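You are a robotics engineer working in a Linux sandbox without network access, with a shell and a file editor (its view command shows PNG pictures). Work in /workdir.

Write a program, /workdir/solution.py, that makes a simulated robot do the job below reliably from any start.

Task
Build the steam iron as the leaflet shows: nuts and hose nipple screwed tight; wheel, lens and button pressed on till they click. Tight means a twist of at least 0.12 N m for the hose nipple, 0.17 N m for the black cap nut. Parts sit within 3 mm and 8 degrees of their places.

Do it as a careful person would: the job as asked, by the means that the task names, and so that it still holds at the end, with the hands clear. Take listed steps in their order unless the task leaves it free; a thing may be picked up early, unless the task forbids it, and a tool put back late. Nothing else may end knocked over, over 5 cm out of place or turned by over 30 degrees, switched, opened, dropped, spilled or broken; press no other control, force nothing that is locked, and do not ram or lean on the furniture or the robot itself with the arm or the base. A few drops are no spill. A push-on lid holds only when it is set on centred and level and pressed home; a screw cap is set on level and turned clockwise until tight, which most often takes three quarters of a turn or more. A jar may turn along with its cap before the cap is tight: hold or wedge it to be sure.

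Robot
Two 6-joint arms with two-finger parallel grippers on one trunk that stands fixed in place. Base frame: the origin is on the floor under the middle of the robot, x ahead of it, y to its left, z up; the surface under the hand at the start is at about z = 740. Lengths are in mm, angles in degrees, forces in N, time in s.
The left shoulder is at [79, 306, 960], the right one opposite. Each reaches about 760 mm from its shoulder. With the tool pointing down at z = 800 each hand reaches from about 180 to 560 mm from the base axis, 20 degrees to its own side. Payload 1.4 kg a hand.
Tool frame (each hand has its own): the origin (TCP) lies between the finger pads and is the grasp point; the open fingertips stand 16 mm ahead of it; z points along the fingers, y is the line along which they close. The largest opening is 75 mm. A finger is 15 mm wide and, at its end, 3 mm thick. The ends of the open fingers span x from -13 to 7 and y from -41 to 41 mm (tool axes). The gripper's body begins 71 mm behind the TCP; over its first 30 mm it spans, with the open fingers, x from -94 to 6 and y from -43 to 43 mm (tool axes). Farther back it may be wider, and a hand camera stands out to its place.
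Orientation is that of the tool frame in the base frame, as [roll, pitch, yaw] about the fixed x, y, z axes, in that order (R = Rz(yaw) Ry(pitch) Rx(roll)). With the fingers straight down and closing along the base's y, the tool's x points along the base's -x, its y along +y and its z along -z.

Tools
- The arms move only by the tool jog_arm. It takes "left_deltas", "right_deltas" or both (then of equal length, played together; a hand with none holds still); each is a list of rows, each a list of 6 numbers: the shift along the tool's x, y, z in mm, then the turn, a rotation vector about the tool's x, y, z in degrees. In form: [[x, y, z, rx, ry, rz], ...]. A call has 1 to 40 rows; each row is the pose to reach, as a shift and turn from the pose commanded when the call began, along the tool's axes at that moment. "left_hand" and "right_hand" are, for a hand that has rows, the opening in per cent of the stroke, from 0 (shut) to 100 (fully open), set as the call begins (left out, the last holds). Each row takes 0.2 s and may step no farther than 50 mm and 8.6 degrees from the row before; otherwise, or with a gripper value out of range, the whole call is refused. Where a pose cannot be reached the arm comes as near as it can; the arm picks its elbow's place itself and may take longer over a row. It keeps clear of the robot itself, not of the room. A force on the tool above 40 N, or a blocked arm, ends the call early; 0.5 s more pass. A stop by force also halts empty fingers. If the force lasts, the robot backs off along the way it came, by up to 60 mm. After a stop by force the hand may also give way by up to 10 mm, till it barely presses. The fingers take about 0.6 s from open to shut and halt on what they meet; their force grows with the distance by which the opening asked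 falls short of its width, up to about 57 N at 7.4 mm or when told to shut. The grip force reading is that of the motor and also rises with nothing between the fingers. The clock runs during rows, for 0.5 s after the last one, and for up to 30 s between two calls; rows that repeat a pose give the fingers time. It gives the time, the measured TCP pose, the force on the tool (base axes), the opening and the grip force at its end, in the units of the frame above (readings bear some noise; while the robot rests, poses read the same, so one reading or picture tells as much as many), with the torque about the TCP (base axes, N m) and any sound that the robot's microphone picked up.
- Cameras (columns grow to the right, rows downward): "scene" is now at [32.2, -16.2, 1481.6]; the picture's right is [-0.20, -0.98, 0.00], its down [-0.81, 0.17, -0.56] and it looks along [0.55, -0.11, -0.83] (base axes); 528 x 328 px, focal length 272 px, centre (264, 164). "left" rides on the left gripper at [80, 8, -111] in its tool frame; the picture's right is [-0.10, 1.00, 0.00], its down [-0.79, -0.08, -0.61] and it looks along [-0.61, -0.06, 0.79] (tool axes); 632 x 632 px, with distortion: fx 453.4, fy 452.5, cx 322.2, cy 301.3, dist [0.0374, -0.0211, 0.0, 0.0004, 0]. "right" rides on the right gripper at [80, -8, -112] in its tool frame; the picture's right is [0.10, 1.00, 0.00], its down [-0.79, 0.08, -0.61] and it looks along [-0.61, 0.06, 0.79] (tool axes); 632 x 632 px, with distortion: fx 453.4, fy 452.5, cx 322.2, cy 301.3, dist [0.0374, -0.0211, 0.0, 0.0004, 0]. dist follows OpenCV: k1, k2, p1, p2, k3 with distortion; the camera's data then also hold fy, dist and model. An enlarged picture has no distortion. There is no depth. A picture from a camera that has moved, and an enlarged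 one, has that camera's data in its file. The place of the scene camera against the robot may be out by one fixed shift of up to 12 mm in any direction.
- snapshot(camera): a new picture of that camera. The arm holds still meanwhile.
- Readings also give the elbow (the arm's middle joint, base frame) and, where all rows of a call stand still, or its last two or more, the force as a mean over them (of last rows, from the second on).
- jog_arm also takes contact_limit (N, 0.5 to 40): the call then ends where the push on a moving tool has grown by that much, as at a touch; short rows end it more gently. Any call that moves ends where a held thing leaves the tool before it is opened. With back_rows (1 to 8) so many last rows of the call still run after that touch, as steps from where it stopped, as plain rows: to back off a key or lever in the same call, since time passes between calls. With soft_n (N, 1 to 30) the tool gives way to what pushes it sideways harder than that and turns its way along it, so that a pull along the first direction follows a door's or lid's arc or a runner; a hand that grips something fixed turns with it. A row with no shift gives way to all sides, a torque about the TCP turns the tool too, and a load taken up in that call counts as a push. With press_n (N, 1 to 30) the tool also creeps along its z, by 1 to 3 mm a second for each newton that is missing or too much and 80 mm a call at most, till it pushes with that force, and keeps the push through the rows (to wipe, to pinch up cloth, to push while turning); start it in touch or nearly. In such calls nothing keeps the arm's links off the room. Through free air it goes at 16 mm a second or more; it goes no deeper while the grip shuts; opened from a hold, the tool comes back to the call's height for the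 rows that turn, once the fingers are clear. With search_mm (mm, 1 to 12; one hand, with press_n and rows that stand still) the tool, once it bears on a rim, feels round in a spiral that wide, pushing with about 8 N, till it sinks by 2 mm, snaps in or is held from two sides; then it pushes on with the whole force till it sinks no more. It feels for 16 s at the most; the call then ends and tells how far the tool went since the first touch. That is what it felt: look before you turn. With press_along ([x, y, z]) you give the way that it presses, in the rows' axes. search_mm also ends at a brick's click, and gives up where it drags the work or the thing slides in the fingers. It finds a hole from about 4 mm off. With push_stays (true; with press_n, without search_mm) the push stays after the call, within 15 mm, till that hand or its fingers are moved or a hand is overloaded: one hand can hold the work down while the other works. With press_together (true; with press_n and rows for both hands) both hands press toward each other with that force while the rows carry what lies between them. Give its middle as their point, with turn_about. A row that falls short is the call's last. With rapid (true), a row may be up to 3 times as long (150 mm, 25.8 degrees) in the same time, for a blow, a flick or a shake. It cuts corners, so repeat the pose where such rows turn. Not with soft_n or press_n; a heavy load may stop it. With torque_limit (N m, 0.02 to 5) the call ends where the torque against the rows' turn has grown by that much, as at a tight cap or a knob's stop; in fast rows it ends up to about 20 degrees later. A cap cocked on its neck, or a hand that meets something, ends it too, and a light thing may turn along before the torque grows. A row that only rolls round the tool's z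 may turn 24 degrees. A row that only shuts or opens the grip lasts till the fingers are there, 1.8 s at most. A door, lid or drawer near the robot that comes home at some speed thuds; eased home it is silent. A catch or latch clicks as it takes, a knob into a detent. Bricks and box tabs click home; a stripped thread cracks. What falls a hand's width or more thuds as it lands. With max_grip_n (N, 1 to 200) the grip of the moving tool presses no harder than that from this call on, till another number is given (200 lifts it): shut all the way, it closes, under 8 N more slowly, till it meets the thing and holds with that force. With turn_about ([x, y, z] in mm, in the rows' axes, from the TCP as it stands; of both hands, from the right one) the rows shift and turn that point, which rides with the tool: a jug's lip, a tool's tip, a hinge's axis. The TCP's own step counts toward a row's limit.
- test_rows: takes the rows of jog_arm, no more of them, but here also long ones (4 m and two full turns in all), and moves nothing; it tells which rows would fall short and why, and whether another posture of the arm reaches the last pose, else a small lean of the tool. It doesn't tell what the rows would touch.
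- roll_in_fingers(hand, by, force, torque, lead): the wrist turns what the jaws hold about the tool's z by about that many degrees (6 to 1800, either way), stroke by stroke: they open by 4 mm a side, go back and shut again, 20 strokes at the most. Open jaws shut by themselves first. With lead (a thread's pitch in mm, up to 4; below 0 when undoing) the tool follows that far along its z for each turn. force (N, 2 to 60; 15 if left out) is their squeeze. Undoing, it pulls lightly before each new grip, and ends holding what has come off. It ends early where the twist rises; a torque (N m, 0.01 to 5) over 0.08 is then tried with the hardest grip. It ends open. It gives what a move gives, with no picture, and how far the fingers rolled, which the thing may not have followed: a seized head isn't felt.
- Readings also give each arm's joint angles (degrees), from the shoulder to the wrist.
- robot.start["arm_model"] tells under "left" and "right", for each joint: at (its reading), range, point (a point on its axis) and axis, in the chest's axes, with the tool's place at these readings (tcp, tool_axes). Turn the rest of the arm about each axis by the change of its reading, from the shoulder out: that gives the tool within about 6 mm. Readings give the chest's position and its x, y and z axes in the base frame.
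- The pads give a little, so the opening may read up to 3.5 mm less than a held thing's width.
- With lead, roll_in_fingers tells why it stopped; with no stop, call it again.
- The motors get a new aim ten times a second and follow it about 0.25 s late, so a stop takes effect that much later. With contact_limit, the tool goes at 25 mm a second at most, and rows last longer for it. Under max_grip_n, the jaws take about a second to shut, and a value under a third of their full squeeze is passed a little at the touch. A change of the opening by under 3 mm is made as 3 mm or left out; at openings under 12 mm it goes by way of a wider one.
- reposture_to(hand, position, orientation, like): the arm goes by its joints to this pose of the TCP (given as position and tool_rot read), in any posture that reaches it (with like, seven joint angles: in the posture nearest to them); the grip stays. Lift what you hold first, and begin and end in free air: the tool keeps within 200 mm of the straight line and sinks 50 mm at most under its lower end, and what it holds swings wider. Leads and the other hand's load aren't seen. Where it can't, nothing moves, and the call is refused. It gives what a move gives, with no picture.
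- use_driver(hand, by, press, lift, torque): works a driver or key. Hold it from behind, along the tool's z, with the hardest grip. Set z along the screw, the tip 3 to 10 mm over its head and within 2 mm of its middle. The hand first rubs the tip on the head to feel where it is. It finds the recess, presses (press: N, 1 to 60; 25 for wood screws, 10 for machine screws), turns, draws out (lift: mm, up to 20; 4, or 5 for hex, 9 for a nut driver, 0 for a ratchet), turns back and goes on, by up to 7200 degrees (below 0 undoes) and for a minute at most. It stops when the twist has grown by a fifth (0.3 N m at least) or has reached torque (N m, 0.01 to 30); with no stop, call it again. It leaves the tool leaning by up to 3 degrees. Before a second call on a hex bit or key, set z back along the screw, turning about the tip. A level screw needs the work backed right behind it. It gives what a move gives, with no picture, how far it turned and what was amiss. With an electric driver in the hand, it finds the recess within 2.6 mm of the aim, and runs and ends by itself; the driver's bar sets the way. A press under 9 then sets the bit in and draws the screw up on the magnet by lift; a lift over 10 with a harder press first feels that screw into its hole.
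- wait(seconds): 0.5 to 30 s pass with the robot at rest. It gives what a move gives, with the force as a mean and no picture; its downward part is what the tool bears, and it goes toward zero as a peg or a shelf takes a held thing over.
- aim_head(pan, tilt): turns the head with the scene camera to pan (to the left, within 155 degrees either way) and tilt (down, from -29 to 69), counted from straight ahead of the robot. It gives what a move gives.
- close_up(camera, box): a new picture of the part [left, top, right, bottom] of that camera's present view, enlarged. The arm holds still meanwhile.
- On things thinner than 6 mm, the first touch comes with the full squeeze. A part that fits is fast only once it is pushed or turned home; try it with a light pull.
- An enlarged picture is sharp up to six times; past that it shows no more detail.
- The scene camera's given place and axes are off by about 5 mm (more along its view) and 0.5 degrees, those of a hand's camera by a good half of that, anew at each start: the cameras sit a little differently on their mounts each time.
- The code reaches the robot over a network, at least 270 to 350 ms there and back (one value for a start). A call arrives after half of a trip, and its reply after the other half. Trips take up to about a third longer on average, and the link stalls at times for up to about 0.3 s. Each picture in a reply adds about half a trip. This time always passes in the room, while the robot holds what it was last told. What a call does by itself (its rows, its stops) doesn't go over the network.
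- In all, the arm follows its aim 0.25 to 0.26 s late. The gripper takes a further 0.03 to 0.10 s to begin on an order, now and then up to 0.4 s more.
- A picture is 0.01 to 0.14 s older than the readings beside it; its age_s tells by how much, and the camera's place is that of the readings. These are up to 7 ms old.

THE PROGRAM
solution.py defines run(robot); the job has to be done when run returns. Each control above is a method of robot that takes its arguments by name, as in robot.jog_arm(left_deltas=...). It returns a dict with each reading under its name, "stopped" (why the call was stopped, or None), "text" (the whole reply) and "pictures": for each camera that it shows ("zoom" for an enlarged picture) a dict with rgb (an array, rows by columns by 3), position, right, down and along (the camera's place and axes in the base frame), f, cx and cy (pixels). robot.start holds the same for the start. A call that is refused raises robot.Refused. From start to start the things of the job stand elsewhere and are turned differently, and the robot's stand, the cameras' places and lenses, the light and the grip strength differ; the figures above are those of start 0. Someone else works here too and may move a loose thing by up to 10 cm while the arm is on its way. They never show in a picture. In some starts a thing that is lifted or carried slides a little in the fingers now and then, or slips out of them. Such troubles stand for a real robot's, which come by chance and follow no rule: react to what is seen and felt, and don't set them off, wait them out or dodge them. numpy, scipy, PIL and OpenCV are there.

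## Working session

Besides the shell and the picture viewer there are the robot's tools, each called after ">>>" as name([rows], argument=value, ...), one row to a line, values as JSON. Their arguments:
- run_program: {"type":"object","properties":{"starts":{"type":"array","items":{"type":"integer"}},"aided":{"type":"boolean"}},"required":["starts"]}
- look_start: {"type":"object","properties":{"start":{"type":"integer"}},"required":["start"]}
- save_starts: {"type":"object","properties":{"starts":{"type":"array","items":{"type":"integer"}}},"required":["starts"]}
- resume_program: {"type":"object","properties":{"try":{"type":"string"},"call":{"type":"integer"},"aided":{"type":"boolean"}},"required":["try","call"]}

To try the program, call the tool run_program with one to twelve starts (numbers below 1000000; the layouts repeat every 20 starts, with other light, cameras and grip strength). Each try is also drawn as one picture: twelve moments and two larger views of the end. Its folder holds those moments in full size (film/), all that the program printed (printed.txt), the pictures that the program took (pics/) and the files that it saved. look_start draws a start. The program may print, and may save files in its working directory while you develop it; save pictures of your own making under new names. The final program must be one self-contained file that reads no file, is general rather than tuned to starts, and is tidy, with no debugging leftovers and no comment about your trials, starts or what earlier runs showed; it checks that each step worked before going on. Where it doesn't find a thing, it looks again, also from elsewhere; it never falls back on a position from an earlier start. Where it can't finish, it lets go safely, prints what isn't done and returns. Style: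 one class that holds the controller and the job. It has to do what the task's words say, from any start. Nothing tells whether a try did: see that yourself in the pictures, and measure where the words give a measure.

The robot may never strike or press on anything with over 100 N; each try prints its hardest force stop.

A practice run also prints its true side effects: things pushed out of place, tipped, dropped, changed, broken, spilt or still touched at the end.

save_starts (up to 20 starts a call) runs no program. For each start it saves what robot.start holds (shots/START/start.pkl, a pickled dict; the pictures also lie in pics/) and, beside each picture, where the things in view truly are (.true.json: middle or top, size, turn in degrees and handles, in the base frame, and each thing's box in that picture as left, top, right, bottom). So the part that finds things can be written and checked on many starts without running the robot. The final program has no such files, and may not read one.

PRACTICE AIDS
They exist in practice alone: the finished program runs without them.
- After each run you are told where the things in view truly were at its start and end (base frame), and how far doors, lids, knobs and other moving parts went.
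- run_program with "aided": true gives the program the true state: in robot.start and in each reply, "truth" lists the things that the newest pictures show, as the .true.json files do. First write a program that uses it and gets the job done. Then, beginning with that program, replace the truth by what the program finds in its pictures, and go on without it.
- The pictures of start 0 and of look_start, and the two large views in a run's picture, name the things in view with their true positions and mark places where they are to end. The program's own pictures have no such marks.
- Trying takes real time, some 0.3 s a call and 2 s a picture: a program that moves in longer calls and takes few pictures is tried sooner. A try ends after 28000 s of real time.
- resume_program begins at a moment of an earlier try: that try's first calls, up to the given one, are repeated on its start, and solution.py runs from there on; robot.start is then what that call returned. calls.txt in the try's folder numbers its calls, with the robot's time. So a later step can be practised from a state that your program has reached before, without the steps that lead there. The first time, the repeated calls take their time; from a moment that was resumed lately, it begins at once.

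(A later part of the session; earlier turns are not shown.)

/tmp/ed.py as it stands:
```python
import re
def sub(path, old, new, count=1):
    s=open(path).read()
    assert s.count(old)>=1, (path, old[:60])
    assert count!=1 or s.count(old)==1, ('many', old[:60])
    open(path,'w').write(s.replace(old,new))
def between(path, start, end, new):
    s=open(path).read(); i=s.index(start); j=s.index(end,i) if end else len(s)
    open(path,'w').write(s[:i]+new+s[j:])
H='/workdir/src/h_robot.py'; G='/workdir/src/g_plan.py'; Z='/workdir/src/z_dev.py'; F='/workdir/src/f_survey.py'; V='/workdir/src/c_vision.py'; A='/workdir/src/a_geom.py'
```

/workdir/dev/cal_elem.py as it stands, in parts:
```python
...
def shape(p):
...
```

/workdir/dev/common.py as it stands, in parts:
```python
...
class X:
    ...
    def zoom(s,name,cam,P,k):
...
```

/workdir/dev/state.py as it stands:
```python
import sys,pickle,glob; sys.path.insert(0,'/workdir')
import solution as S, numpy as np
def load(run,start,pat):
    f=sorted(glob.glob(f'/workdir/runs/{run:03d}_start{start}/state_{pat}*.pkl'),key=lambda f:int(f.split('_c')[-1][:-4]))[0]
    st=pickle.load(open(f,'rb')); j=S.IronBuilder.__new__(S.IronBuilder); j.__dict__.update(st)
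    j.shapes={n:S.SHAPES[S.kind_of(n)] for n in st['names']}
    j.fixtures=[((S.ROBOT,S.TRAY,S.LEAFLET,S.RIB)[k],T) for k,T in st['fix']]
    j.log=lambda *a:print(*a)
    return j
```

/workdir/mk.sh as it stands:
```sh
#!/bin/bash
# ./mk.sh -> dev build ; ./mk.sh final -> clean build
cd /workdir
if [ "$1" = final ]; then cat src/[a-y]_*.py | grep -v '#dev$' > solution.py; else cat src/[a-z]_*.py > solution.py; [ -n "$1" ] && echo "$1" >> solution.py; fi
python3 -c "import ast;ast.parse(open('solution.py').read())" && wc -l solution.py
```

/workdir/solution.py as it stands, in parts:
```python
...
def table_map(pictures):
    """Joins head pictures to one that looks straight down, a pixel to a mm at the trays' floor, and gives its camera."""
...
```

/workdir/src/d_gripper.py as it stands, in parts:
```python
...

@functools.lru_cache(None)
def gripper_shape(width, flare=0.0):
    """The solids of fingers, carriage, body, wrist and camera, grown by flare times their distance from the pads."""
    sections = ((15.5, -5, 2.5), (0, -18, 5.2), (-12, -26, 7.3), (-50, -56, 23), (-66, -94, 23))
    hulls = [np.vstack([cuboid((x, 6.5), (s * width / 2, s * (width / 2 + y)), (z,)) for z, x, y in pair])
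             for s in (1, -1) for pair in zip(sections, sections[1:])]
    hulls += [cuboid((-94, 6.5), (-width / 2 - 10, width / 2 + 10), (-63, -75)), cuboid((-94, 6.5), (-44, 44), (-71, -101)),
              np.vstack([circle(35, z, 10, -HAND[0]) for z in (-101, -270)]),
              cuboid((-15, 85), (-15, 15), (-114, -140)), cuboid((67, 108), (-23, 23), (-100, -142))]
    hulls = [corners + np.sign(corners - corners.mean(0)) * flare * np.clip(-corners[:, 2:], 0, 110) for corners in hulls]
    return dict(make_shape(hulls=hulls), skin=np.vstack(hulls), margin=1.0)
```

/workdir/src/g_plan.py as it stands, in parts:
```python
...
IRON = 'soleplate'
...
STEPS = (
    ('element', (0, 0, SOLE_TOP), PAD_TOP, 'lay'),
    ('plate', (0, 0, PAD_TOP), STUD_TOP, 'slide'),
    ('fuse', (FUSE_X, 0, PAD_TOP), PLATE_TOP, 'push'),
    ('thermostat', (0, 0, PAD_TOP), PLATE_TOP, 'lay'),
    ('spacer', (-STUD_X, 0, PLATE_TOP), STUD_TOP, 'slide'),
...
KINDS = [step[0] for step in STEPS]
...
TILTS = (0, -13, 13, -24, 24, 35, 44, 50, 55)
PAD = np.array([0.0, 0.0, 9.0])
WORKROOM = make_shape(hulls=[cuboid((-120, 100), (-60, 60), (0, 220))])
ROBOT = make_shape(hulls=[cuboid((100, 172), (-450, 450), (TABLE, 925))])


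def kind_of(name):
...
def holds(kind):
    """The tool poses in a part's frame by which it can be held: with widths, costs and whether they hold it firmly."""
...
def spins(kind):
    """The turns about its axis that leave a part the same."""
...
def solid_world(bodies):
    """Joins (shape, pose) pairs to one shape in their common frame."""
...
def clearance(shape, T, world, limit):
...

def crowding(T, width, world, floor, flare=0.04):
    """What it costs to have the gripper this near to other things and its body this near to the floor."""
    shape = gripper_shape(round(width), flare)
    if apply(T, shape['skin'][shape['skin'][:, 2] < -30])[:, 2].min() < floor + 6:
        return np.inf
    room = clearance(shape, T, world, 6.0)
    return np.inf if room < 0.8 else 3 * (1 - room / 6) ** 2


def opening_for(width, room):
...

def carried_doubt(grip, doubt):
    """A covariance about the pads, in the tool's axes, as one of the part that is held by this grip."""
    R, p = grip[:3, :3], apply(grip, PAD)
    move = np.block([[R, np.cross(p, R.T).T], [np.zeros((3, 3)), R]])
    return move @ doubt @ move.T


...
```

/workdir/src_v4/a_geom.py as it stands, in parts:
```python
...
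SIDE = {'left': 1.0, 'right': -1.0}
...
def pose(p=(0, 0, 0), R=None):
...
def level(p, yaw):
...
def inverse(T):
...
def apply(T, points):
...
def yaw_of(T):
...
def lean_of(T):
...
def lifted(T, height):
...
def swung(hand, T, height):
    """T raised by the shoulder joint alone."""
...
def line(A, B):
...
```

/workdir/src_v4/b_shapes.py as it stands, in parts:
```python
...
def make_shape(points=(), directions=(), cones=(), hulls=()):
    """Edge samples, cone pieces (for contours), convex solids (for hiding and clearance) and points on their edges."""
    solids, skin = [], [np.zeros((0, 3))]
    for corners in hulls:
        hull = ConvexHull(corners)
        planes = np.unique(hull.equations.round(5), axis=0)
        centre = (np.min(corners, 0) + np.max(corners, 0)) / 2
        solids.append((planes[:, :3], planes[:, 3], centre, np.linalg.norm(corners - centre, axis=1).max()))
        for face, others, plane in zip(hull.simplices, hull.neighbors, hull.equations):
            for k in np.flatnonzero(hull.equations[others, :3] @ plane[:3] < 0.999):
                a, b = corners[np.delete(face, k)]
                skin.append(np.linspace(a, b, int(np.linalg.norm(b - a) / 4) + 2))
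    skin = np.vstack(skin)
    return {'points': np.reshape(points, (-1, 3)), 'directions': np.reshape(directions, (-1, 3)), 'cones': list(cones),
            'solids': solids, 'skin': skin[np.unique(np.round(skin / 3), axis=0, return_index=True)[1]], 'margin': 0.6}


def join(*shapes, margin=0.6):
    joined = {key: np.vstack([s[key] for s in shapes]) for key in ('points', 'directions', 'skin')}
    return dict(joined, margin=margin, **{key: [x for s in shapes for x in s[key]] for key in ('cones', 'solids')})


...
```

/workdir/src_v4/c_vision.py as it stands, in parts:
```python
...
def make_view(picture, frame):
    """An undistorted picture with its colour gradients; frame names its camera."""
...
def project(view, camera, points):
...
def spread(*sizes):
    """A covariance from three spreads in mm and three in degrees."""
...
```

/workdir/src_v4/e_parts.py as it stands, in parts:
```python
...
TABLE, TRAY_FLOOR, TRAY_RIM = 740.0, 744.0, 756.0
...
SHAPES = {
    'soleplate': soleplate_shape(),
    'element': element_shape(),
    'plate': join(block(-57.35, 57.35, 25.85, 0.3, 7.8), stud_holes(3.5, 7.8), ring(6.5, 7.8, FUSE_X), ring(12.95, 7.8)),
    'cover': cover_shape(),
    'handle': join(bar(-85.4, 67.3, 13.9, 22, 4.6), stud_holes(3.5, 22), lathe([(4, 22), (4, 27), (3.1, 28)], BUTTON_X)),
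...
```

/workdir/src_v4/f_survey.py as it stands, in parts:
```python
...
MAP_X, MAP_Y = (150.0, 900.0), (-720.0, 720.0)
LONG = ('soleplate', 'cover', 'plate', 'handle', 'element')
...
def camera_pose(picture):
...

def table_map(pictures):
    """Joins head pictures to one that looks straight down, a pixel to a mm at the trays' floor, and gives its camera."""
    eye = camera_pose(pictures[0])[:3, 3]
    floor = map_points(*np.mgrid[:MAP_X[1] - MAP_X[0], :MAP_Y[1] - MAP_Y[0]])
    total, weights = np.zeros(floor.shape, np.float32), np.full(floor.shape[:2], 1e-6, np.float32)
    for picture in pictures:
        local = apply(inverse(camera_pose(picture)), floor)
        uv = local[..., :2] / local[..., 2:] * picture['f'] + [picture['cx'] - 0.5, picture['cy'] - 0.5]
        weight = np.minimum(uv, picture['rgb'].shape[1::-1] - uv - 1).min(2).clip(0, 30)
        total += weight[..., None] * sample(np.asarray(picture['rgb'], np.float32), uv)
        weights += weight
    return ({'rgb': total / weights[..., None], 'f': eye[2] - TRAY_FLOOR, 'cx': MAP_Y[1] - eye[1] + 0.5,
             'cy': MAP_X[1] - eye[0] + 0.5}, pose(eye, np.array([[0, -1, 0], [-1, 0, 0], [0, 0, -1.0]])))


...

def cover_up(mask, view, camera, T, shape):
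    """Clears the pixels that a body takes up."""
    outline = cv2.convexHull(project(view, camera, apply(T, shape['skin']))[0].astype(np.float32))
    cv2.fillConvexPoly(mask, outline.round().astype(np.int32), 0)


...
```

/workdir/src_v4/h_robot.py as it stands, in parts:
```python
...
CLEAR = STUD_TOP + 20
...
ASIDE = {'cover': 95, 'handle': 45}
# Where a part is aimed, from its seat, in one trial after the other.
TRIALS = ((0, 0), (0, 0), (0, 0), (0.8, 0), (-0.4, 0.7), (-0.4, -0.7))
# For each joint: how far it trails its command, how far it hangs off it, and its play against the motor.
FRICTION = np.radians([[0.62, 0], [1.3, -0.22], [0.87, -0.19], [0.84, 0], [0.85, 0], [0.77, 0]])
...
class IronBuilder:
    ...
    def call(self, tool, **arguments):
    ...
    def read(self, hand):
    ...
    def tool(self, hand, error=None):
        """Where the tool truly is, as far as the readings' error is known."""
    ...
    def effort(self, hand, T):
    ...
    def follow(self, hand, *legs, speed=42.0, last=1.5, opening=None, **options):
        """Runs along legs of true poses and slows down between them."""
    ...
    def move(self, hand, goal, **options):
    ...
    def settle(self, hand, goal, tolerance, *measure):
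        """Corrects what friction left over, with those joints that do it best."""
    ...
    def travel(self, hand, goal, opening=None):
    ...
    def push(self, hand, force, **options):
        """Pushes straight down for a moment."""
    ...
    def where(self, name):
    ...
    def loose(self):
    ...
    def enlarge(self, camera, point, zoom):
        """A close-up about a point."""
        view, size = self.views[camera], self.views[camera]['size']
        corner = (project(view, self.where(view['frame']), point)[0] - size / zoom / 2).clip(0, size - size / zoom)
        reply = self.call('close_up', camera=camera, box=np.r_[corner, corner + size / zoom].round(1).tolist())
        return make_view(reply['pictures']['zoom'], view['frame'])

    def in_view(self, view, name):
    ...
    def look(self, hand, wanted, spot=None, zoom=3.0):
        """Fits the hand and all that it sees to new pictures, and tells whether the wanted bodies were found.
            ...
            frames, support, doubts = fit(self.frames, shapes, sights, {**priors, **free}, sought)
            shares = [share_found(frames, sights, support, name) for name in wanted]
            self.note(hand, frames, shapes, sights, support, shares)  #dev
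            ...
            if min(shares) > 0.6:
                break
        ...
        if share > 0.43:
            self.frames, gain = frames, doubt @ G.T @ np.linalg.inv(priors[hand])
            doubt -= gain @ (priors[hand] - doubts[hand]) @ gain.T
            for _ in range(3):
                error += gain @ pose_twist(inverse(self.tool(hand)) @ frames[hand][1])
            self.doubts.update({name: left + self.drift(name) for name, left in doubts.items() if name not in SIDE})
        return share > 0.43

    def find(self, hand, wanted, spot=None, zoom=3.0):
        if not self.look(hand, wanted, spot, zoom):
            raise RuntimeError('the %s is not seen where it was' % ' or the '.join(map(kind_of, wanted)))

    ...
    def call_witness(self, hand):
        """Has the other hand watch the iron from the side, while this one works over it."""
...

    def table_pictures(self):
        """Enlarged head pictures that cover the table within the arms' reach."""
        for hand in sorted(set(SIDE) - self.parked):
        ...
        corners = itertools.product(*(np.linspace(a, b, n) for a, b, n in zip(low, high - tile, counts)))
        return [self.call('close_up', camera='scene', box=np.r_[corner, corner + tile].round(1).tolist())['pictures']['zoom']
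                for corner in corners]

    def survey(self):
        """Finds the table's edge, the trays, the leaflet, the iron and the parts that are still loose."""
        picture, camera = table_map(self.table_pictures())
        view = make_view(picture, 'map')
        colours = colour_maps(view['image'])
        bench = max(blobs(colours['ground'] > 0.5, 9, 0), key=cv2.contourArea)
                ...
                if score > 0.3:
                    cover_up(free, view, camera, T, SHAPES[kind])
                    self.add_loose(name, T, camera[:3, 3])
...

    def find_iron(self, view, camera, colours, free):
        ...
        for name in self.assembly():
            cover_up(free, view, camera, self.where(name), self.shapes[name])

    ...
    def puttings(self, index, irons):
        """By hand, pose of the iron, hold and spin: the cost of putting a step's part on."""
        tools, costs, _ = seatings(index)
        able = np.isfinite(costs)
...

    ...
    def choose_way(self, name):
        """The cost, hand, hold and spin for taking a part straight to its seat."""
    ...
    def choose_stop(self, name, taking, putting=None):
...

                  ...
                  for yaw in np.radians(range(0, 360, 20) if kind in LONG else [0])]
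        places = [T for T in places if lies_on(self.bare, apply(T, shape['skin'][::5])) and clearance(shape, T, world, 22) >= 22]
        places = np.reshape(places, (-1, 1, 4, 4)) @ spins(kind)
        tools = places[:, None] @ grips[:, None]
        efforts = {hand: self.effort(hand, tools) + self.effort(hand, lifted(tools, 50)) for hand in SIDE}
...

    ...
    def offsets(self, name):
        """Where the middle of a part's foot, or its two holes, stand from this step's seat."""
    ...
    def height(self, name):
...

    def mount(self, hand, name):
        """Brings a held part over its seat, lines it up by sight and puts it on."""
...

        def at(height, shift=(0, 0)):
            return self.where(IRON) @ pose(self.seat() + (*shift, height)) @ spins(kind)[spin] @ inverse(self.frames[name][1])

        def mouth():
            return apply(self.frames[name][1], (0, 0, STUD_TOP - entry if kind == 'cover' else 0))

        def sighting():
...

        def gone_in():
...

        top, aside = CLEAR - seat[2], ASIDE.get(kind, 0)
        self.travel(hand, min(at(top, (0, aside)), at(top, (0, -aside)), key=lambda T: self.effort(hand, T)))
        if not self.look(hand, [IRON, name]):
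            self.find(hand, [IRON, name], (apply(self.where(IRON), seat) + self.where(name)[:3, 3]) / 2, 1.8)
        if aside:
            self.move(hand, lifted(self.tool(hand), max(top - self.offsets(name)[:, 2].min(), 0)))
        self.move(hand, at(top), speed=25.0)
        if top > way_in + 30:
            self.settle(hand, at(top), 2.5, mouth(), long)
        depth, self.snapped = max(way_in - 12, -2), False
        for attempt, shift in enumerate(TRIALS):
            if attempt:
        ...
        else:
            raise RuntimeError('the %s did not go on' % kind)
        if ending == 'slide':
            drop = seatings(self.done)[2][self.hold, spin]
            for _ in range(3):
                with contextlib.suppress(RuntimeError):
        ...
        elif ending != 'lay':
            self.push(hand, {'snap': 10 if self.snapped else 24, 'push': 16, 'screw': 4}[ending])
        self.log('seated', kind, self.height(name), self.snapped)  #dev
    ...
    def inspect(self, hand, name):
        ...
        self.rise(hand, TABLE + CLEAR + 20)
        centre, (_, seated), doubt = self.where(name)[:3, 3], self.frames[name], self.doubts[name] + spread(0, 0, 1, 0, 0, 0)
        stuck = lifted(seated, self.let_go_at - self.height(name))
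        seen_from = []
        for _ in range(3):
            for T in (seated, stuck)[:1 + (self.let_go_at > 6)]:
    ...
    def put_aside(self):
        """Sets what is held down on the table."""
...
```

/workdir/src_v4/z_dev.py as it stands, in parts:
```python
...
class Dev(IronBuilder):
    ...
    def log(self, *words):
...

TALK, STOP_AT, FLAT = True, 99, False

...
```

```bash
cd /workdir && cat > /tmp/e2.py <<'EOF'
exec(open('/tmp/ed.py').read())
# --- seating with the true hold
between(G,'''@functools.lru_cache(None)
def seatings(index):''','''def carried_doubt''','''@functools.lru_cache(None)
def built_before(index):
    return solid_world([(SHAPES[IRON], np.eye(4))] + [(SHAPES[step[0]], pose(step[1])) for step in STEPS[:index]])


def seating(index, T, width, flare):
    """What it costs in a step to have the tool at T on the soleplate, and how far above T it lets go."""
    _, seat, entry, ending = STEPS[index]
    best = (np.inf, 0)
    for drop in (0, 5, 10, 20, 30, 42) if ending == 'slide' else (0,):
        if drop / 12 < best[0] and drop <= max(entry - seat[2] - 7, 0):
            best = min(best, (drop / 12 + crowding(lifted(T, drop), opening_for(width, 3), built_before(index), 0, flare), drop))
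    return best


@functools.lru_cache(None)
def seatings(index):
    """For a step, by hold and spin: the tool's pose on the soleplate and its cost."""
    kind, seat = STEPS[index][:2]
    grips, widths, _, firm = holds(kind)
    tools = pose(seat) @ spins(kind) @ grips[:, None]
    costs = [[seating(index, T, width, FLARE)[0] if able else np.inf for T in row] for row, width, able in zip(tools, widths, firm)]
    return tools, np.array(costs)


''')
sub(G,'floor, flare=0.04):','floor, flare=FLARE):')
sub(G,'''PAD = np.array([0.0, 0.0, 9.0])
''','''PAD = np.array([0.0, 0.0, 9.0])
# The gripper is taken to be larger by this share of the distance from its pads, since its angle is not exact.
FLARE = 0.04
''')
sub(H,'tools, costs, _ = seatings(index)','tools, costs = seatings(index)')
sub(H,'''# Where a part is aimed, from its seat, in one trial after the other.
TRIALS = ((0, 0), (0, 0), (0, 0), (0.8, 0), (-0.4, 0.7), (-0.4, -0.7))
''','''# Where a part is aimed, from its seat, in one trial after the other, and how much of the earlier misses is made up for.
TRIALS = ((0, 0, 0), (0, 0, 0.6), (0, 0, 0), (0, 0, 0.9), (0.8, 0, 0.3), (-0.4, 0.7, 0.3), (-0.4, -0.7, 0.3))
# The force in N that takes a part home, by the way that its step ends.
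PUSH = {'snap': 24, 'push': 16, 'screw': 4}
''')
between(H,'''    def mount(self, hand, name):''','''        def at(height''','''    def choose_spin(self, hand, name, present=None):
        """How a held part is best turned about its seat, as it lies in the fingers, and where it is let go."""
        kind, iron = KINDS[self.done], self.where(IRON)
        planned = self.puttings(self.done, iron[None])[hand][0, self.hold]
        ways = [(np.inf,)]
        for spin in np.flatnonzero(np.isfinite(planned)):
            T = pose(self.seat()) @ spins(kind)[spin] @ inverse(self.frames[name][1])
            cost, drop = seating(self.done, T, holds(kind)[1][self.hold], 0.0)
            ways.append((planned[spin] + cost + min(self.effort(hand, iron @ T), 10) - 2 * (spin == present), spin, drop))
        if not np.isfinite(min(ways)[0]):
            self.put_aside()
            raise RuntimeError('the seat of the %s cannot be reached with this hold' % kind)
        return min(ways)[1:]

    def mount(self, hand, name):
        """Brings a held part over its seat, lines it up by sight and puts it on."""
        kind, seat, entry, ending = STEPS[self.done]
        (spin, drop), long, way_in = self.choose_spin(hand, name), kind in LONG, entry - seat[2]

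''')
between(H,'''        top, aside = CLEAR - seat[2]''','''        if aside:''','''        top, aside = CLEAR - seat[2], ASIDE.get(kind, 0)
        for _ in range(2):
            self.travel(hand, min(at(top, (0, aside)), at(top, (0, -aside)), key=lambda T: self.effort(hand, T)))
            if not self.look(hand, [IRON, name]):
                self.find(hand, [IRON, name], (apply(self.where(IRON), seat) + self.where(name)[:3, 3]) / 2, 1.8)
            better, drop = self.choose_spin(hand, name, spin)
            if better == spin:
                break
            self.log('other spin', spin, better)  #dev
            spin = better
''')
between(H,'''        depth, self.snapped = max(way_in - 12, -2), False''','''        else:
            raise RuntimeError('the %s did not go on' % kind)''','''        depth, misses, self.snapped = max(way_in - 12, -2), [], False
        for attempt, (x, y, share) in enumerate(TRIALS):
            bias = -share * np.mean(misses, 0).clip(-2.5, 2.5) if misses else np.zeros(2)
            if attempt:
                self.move(hand, lifted(self.tool(hand), way_in + 4 - self.offsets(name)[:, 2].min()), speed=6.0)
            if attempt > 1 or kind == 'cover':
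                self.call_witness(hand)
            self.move(hand, hovering(bias + (x, y)), speed=14.0)
            for count, tolerance in enumerate((1.2, 0.55, 0.55, 0.7, 0.9)[attempt > 0:]):
                self.settle(hand, hovering(bias + (x, y)), tolerance, mouth(), long, True)
                self.find(*sighting())
                miss = np.linalg.norm(self.miss(hand, hovering(bias + (x, y)), mouth(), long, True)[0])
                self.log('hover', kind, miss, self.offsets(name).round(1).tolist(), bias)  #dev
                if miss > 9 and count:
                    raise RuntimeError('something keeps the %s from its seat' % kind)
                if miss < min(tolerance + 0.25, 0.8):
                    break
            start = self.tool(hand)
            arc = [swung(hand, start, rise) for rise in np.linspace(0, at(way_in - 2)[2, 3] - start[2, 3], 4)]
            self.follow(hand, arc + line(arc[-1], at(depth, bias)), speed=3.0, learn=False)
            if gone_in():
                break
            misses.append(self.offsets(name)[:, :2].mean(0) - bias - (x, y))
            if ending in ('snap', 'push') and np.linalg.norm(self.offsets(name)[0, :2]) < 1.3:
                self.move(hand, at(depth), speed=3.0, learn=False)
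                self.push(hand, PUSH[ending])
            elif (attempt % 3 == 2 or ending == 'push') and not long and lean_of(start) > np.radians(150):
                self.move(hand, at(depth), speed=3.0, learn=False)
                self.push(hand, 8, search_mm=4)
                self.move(hand, at(depth), speed=3.0, learn=False)
            else:
                continue
            if gone_in():
                break
''')
sub(H,'''        def mouth():''','''        def hovering(shift):
            return swung(hand, at(way_in, shift), 6)

        def mouth():''')
sub(H,'''            drop = seatings(self.done)[2][self.hold, spin]
''','''            drop = self.choose_spin(hand, name, spin)[1] if 0 else drop  #dev
''')
sub(H,'''            drop = self.choose_spin(hand, name, spin)[1] if 0 else drop  #dev
''','')
sub(H,"self.push(hand, {'snap': 10 if self.snapped else 24, 'push': 16, 'screw': 4}[ending])","self.push(hand, 10 if ending == 'snap' and self.snapped else PUSH[ending])")
# --- loose parts stay put in looks that are not for them
sub(H,'''            self.frames, gain = frames, doubt @ G.T @ np.linalg.inv(priors[hand])
''','''            aside = set(self.loose()) - set(wanted)
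            self.frames.update({name: frame for name, frame in frames.items() if name not in aside})
            gain = doubt @ G.T @ np.linalg.inv(priors[hand])
''')
sub(H,'for name, left in doubts.items() if name not in SIDE})','for name, left in doubts.items() if name not in {*SIDE, *aside}})')
sub(H,'''        if not self.look(hand, wanted, spot, zoom):
            raise''','''        closer = apply(self.where(wanted[-1]), self.shapes[wanted[-1]]['skin'].mean(0)), 1.8 if kind_of(wanted[-1]) in LONG else 3.0
        if not (self.look(hand, wanted, spot, zoom) or spot is None and self.look(hand, wanted, *closer)):
            raise''')
# --- inspect from the seat
sub(H,'''        centre, (_, seated), doubt = self.where(name)[:3, 3], self.frames[name], self.doubts[name] + spread(0, 0, 1, 0, 0, 0)
        stuck = lifted(seated, self.let_go_at - self.height(name))
        seen_from = []
''','''        centre, seated = apply(self.where(IRON), self.seat()), level(self.seat(), yaw_of(self.frames[name][1]))
        doubt = spread(0.6, 0.6, 0.7 if STEPS[self.done][3] in ('lay', 'slide') else 1.5, 0.2, 0.2, 0.6 * (kind_of(name) in LONG))
        stuck, seen_from = lifted(seated, self.let_go_at), []
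''')
sub(H,'''and clearance(shape, T, world, 22) >= 22]
''','''and clearance(shape, T, world, 22) >= 22
                  and apply(inverse(self.edge) @ T, shape['skin'])[:, 0].min() > 20]
''')
sub(Z,'TALK, STOP_AT, FLAT = True, 99, False','TALK, STOP_AT, FLAT = True, 99, False')
EOF
python3 /tmp/e2.py && ./mk.sh && cat > /tmp/t2.py <<'EOF'
import sys; sys.path.insert(0,'/workdir/dev')
from state import *
j=load(17,9,'13_c580')
for n in j.loose():
    print(n, j.where(n)[:3,3].round(1))
print([T[:3,3].round(1) for s,T in j.fixtures if s is S.RIB])
for n in j.loose():
    if n.startswith('washer'): print(n, j.choose_way(n))
EOF
python3 /tmp/t2.py; python3 -c "
import json,glob
d=json.load(open(glob.glob('/workdir/shots/9/pics/*scene*.true.json')[0]))
print(d if len(str(d))<1500 else str(d)[:1500])"
```

```text
2137 solution.py
nut 15 [257.3 284.1 744. ]
nut 16 [257.3 358.9 744. ]
button 17 [315.1 383.8 744. ]
washer 13 [ 253.  -354.6  752. ]
washer 14 [ 250.1 -296.7  752. ]
[array([ 253. , -354.6,  752. ]), array([ 250.1, -296.7,  752. ])]
washer 13 (np.float64(4.227399981639799), 'right', np.int64(3), np.int64(4))
washer 14 (np.float64(4.428885719574627), 'right', np.int64(3), np.int64(4))
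{'time_s': 0.0, 'things': [{'name': 'soleplate', 'centre': [379.0, 88.0, 811.0], 'size': [210.0, 112.0, 142.0], 'yaw': -142.0, 'tilt': 0, 'foot_top_z': [740.0, 881.0], 'box': [250, 136, 295, 200]}, {'name': 'heating element', 'centre': [474.0, 388.0, 755.0], 'size': [149.0, 67.0, 25.0], 'yaw': -90.0, 'tilt': 0, 'foot_top_z': [742.0, 767.0], 'box': [171, 120, 208, 140]}, {'name': 'pressure plate', 'centre': [381.0, 399.0, 748.0], 'size': [115.0, 52.0, 8.0], 'yaw': -90.0, 'tilt': 0, 'foot_top_z': [744.0, 752.0], 'box': [160, 140, 197, 159]}, {'name': 'thermostat', 'centre': [553.0, 377.0, 763.0], 'size': [25.0, 25.0, 45.0], 'yaw': 43.0, 'tilt': 0, 'foot_top_z': [740.0, 785.0], 'box': [196, 105, 203, 116]}, {'name': 'thermal fuse', 'centre': [394.0, 281.0, 754.0], 'size': [12.0, 12.0, 21.0], 'yaw': -90.0, 'tilt': 0, 'foot_top_z': [744.0, 765.0]}, {'name': 'steel cover', 'centre': [455.0, -246.0, 771.0], 'size': [202.0, 106.0, 55.0], 'yaw': -90.0, 'tilt': 0, 'foot_top_z': [744.0, 798.0], 'box': [352, 147, 405, 183]}, {'name': 'cork handle', 'centre': [345.0, -221.0, 758.0], 'size': [153.0, 28.0, 28.0], 'yaw': -90.0, 'tilt': 0, 'foot_top_z': [744.0, 772.0], 'box': [335, 183, 387, 201]}, {'name': 'white spacer', 'centre': [313.0, 446.0, 752.0], 'size': [16.0, 15.0, 16.0], 'yaw': -90.0, 'tilt': 0, 'foot_top_z': [744.0, 760.0], 'box': [154, 161, 161, 167]}, {'name': 'handle post', 'centre': [265.0, -165.0, 766.0], 'size': [17.0, 16.0, 45.0], 'yaw': -90.0, 'tilt': 0, 'foot_top_z': [74
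```

```bash
cd /workdir && grep -c "held thing left" runs/*/log.txt | grep -v ":0"; for r in $(grep -l "SETBACK 1 .*held thing left" runs/*/log.txt); do echo $r; grep -A14 "SETBACK 1 .*held thing" $r | grep "SETBACK\|survey plate\|survey elem\|way" | cut -c1-150; ls $(dirname $r) | grep state | tr '\n' ' '; ls $(dirname $r)/film | tail -3; done
```

```text
runs/015_start1/log.txt:2
runs/015_start8/log.txt:2
runs/015_start9/log.txt:2
runs/016_start13/log.txt:2
runs/016_start7/log.txt:2
runs/017_start11/log.txt:2
runs/017_start13/log.txt:2
runs/017_start15/log.txt:2
runs/017_start5/log.txt:1
runs/017_start7/log.txt:2
runs/017_start8/log.txt:1
runs/015_start8/log.txt
 285.7 c136 SETBACK 1 the left arm was stopped: stopped in row 19 (left hand): the held thing left the tool; the commanded pose is now the measured on
 297.8 c149 survey plate [(0.15, [372.0, 136.0]), (0.06, [388.0, 146.0]), (0.05, [366.0, 133.0])]
state_00_c16.pkl state_01_c129.pkl state_01_c149.pkl state_01_c159.pkl state_01_c169.pkl state_01_c179.pkl state_01_c189.pkl state_01_c199.pkl 09_289s.png
10_325s.png
11_348s.png
runs/016_start7/log.txt
 161.5 c76 SETBACK 1 the left arm was stopped: stopped in row 18 (left hand): the held thing left the tool; the commanded pose is now the measured one
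 170.4 c89 survey plate [(0.37, [462.0, 146.0]), (0.34, [463.0, 147.0]), (0.1, [488.0, 145.0])]
state_00_c16.pkl state_01_c67.pkl state_01_c89.pkl state_02_c123.pkl state_03_c147.pkl state_04_c176.pkl state_05_c207.pkl state_06_c235.pkl state_06_c364.pkl state_06_c385.pkl state_06_c529.pkl state_06_c551.pkl state_06_c820.pkl state_06_c840.pkl 09_1197s.png
10_1475s.png
11_1624s.png
runs/017_start15/log.txt
 154.4 c74 SETBACK 1 the left arm was stopped: stopped in row 18 (left hand): the held thing left the tool; the commanded pose is now the measured one
 164.5 c87 survey plate [(0.09, [386.0, 128.0]), (0.08, [398.0, 96.0]), (0.07, [382.0, 93.0])]
state_00_c16.pkl state_01_c107.pkl state_01_c117.pkl state_01_c127.pkl state_01_c137.pkl state_01_c66.pkl state_01_c87.pkl state_01_c97.pkl 09_174s.png
10_192s.png
11_214s.png
```

```bash
cd /workdir && python3 - <<'EOF'
import sys,glob,json,pickle; sys.path.insert(0,'/workdir')
import solution as S, numpy as np, cv2
from PIL import Image
def pics(run,lo=None):
    out=[]
    for f in sorted(glob.glob(f'runs/{run}/pics/*zoom*.png')):
        d=json.load(open(f[:-4]+'.json')); out.append((f,d))
    return out
tiles=[]
for run,c in (('015_start8',(372,136)),('017_start15',(390,110)),('015_start1',None)):
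    P=pics(run)[-9:]
    print(run,[p[0][-14:] for p in P],P[-1][1].keys())
    ps=[dict(d,rgb=np.array(Image.open(f).convert('RGB'))) for f,d in P if abs(np.array(d['position'])-P[-1][1]['position']).max()<1]
    pic,cam=S.table_map(ps)
    im=pic['rgb'].clip(0,255).astype('u1')
    if c is None: cv2.imwrite('/tmp/b.png',im[...,::-1]); continue
    r,cc=int(900-c[0]),int(720-c[1])
    tiles.append(cv2.resize(im[r-200:r+120,cc-200:cc+200],None,fx=1.8,fy=1.8))
cv2.imwrite('/tmp/a.png',np.hstack(tiles)[...,::-1])
EOF
```

```text
015_start8 ['s/216_zoom.png', 's/219_zoom.png', 's/220_zoom.png', 's/221_zoom.png', 's/222_zoom.png', 's/223_zoom.png', 's/224_zoom.png', 's/225_zoom.png', 's/226_zoom.png'] dict_keys(['position', 'right', 'down', 'along', 'f', 'cx', 'cy', 'age_s'])
017_start15 ['s/147_zoom.png', 's/150_zoom.png', 's/151_zoom.png', 's/152_zoom.png', 's/153_zoom.png', 's/154_zoom.png', 's/155_zoom.png', 's/156_zoom.png', 's/157_zoom.png'] dict_keys(['position', 'right', 'down', 'along', 'f', 'cx', 'cy', 'age_s'])
015_start1 ['s/834_zoom.png', 's/835_zoom.png', 's/836_zoom.png', 's/837_zoom.png', 's/838_zoom.png', 's/839_zoom.png', 's/840_zoom.png', 's/841_zoom.png', 's/842_zoom.png'] dict_keys(['position', 'right', 'down', 'along', 'f', 'cx', 'cy', 'age_s'])
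```

View /tmp/a.png

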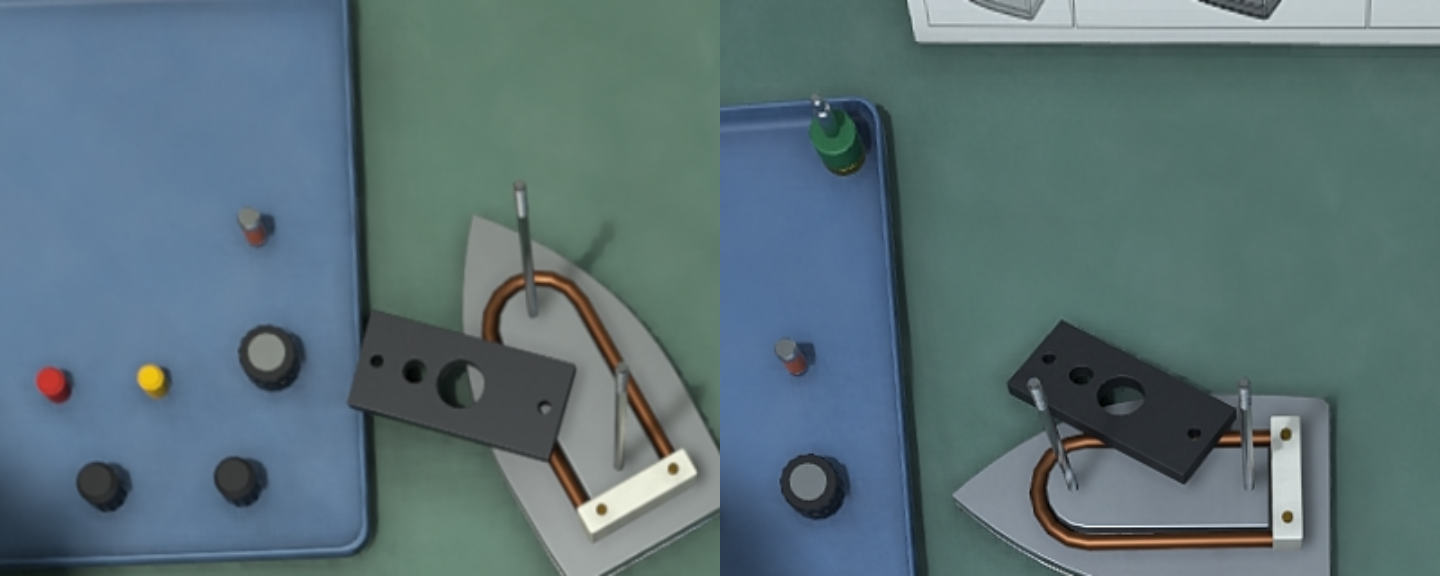

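View /tmp/b.png

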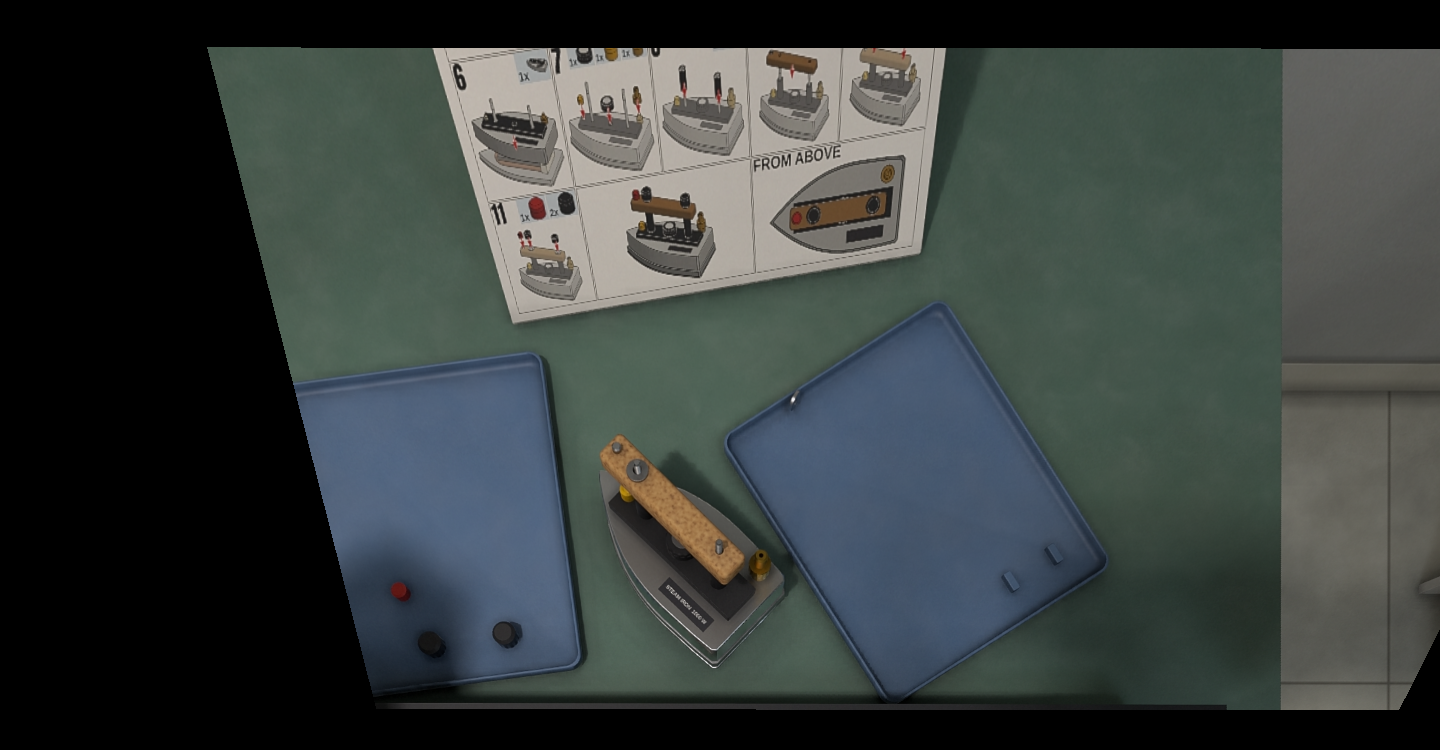

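```bash
cd /workdir && cat > /tmp/e3.py <<'EOF'
exec(open('/tmp/ed.py').read())
B='/workdir/src/b_shapes.py'
sub(B,"""            'solids': solids, 'skin': skin[""","""            'solids': solids, 'hulls': list(hulls), 'skin': skin[""")
sub(B,"for key in ('cones', 'solids')})","for key in ('cones', 'solids', 'hulls')})")
sub(F,'''def table_map(pictures):
    """Joins head pictures to one that looks straight down, a pixel to a mm at the trays' floor, and gives its camera."""
    eye = camera_pose(pictures[0])[:3, 3]
''','''def table_map(pictures, camera):
    """Joins a camera's pictures to a view straight down, a pixel to a mm at the trays' floor, and gives its camera."""
    eye = camera[:3, 3]
''')
sub(F,'''        local = apply(inverse(camera_pose(picture)), floor)
        uv = local[..., :2] / local[..., 2:] * picture['f']''','''        local = apply(inverse(camera), floor)
        uv = local[..., :2] / local[..., 2:].clip(1) * picture['f']''')
sub(F,'''    return ({'rgb': total / weights[..., None], 'f': eye[2] - TRAY_FLOOR, 'cx': MAP_Y[1] - eye[1] + 0.5,
             'cy': MAP_X[1] - eye[0] + 0.5}, pose(eye, np.array([[0, -1, 0], [-1, 0, 0], [0, 0, -1.0]])))''','''    picture = {'rgb': total / weights[..., None], 'f': eye[2] - TRAY_FLOOR, 'cx': MAP_Y[1] - eye[1] + 0.5,
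               'cy': MAP_X[1] - eye[0] + 0.5}
    return dict(make_view(picture, 'map'), seen=weights > 3), pose(eye, np.array([[0, -1, 0], [-1, 0, 0], [0, 0, -1.0]]))''')
sub(F,'''def cover_up(mask, view, camera, T, shape):
    """Clears the pixels that a body takes up."""
    outline = cv2.convexHull(project(view, camera, apply(T, shape['skin']))[0].astype(np.float32))
    cv2.fillConvexPoly(mask, outline.round().astype(np.int32), 0)
''','''def paint(mask, view, camera, T, shape, value, corner=0):
    """Sets the pixels that a body takes up, in a mask that begins at a corner of the view."""
    for corners in shape['hulls']:
        uv = project(view, camera, apply(T, corners))[0] - corner
        cv2.fillConvexPoly(mask, cv2.convexHull(uv.clip(-9999, 9999).round().astype(np.int32)), value)
''')
sub(H,"cover_up(free, view, camera, T, SHAPES[kind])","paint(free, view, camera, T, SHAPES[kind], 0)")
sub(H,"cover_up(free, view, camera, self.where(name), self.shapes[name])","paint(free, view, camera, self.where(name), self.shapes[name], 0)")
sub(H,'''        picture, camera = table_map(self.table_pictures())
        view = make_view(picture, 'map')
''','''        view, camera = self.head_map()
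''')
sub(H,'''    def table_pictures(self):
        """Enlarged head pictures that cover the table within the arms' reach."""''','''    def head_map(self):
        """A map of the table within the arms' reach, from enlarged head pictures."""''')
sub(H,'''        return [self.call('close_up', camera='scene', box=np.r_[corner, corner + tile].round(1).tolist())['pictures']['zoom']
                for corner in corners]
''','''        return table_map([self.close_up('scene', corner, tile) for corner in corners], head)
''')
sub(H,'''        reply = self.call('close_up', camera=camera, box=np.r_[corner, corner + size / zoom].round(1).tolist())
        return make_view(reply['pictures']['zoom'], view['frame'])
''','''        return make_view(self.close_up(camera, corner, size / zoom), view['frame'])

    def close_up(self, camera, corner, size):
        return self.call('close_up', camera=camera, box=np.r_[corner, corner + size].round(1).tolist())['pictures']['zoom']
''')
EOF
python3 /tmp/e3.py && sed -n '/def snapshot/,/def in_view/p' src/h_robot.py; grep -n "table_map\|table_pictures\|cover_up" dev/*.py src/*.py; python3 - <<'EOF'
import json,glob
for f in sorted(glob.glob('/workdir/runs/017_start3/pics/*zoom.json'))[8:14]:
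    d=json.load(open(f)); print(f[-14:], {k:d[k] for k in d if k in('f','cx','cy','position','along')})
for f in sorted(glob.glob('/workdir/runs/017_start3/pics/*left.json'))[:3]:
    d=json.load(open(f)); print(f[-14:], {k:d[k] for k in d if k in('f','cx','cy','position','along')})
EOF
```

```text
    def snapshot(self, camera):
        picture = self.call('snapshot', camera=camera)['pictures'][camera]
        self.views[camera] = make_view(picture, camera + ' camera')
        return picture

    def enlarge(self, camera, point, zoom):
        """A close-up about a point."""
        view, size = self.views[camera], self.views[camera]['size']
        corner = (project(view, self.where(view['frame']), point)[0] - size / zoom / 2).clip(0, size - size / zoom)
        return make_view(self.close_up(camera, corner, size / zoom), view['frame'])

    def close_up(self, camera, corner, size):
        return self.call('close_up', camera=camera, box=np.r_[corner, corner + size].round(1).tolist())['pictures']['zoom']

    def in_view(self, view, name):
dev/mk_maps.py:5:    m,C=table_map([p for k,p in pics.items() if k!='full']); m['rgb']=m['rgb'].round().astype('u1'); M[s]=(m,C)
dev/mock.py:14:    def table_pictures(s): return s.pics
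dev/offline.py:9:    j.table_pictures=lambda:pics
dev/t_survey.py:25:            cover_up(mask,v,C,r[3],SHAPES[k])
src/f_survey.py:76:def table_map(pictures, camera):
src/h_robot.py:415:        return table_map([self.close_up('scene', corner, tile) for corner in corners], head)
/098_zoom.json {'position': [327.2, 62.0, 912.5], 'along': [-0.012, -0.5828, -0.8125], 'f': 820.8, 'cx': 361.9, 'cy': 540.7}
/099_zoom.json {'position': [31.3, -0.0, 1478.8], 'along': [0.5308, -0.0002, -0.8475], 'f': 1338.3, 'cx': 366.6, 'cy': -86.8}
/105_zoom.json {'position': [326.8, 61.6, 909.3], 'along': [0.0042, -0.5855, -0.8106], 'f': 820.6, 'cx': 361.1, 'cy': 540.6}
/106_zoom.json {'position': [31.3, -0.0, 1478.8], 'along': [0.5308, -0.0002, -0.8475], 'f': 1337.5, 'cx': 362.9, 'cy': -85.7}
1092_zoom.json {'position': [267.4, -53.9, 1028.2], 'along': [0.45, 0.4471, -0.7731], 'f': 1363.0, 'cx': 312.9, 'cy': 577.0}
1093_zoom.json {'position': [31.2, -0.0, 1478.8], 'along': [0.5308, -0.0002, -0.8475], 'f': 1337.5, 'cx': 285.6, 'cy': -10.8}
/000_left.json {'position': [177.3, 479.2, 1070.4], 'along': [0.6017, -0.0417, -0.7976], 'f': 453.4, 'cx': 322.2, 'cy': 301.3}
/021_left.json {'position': [354.6, 72.9, 1057.2], 'along': [0.4477, -0.5976, -0.6652], 'f': 453.4, 'cx': 322.2, 'cy': 301.3}
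/023_left.json {'position': [358.7, 72.1, 1016.6], 'along': [0.4475, -0.4758, -0.7572], 'f': 453.4, 'cx': 322.2, 'cy': 301.3}
```

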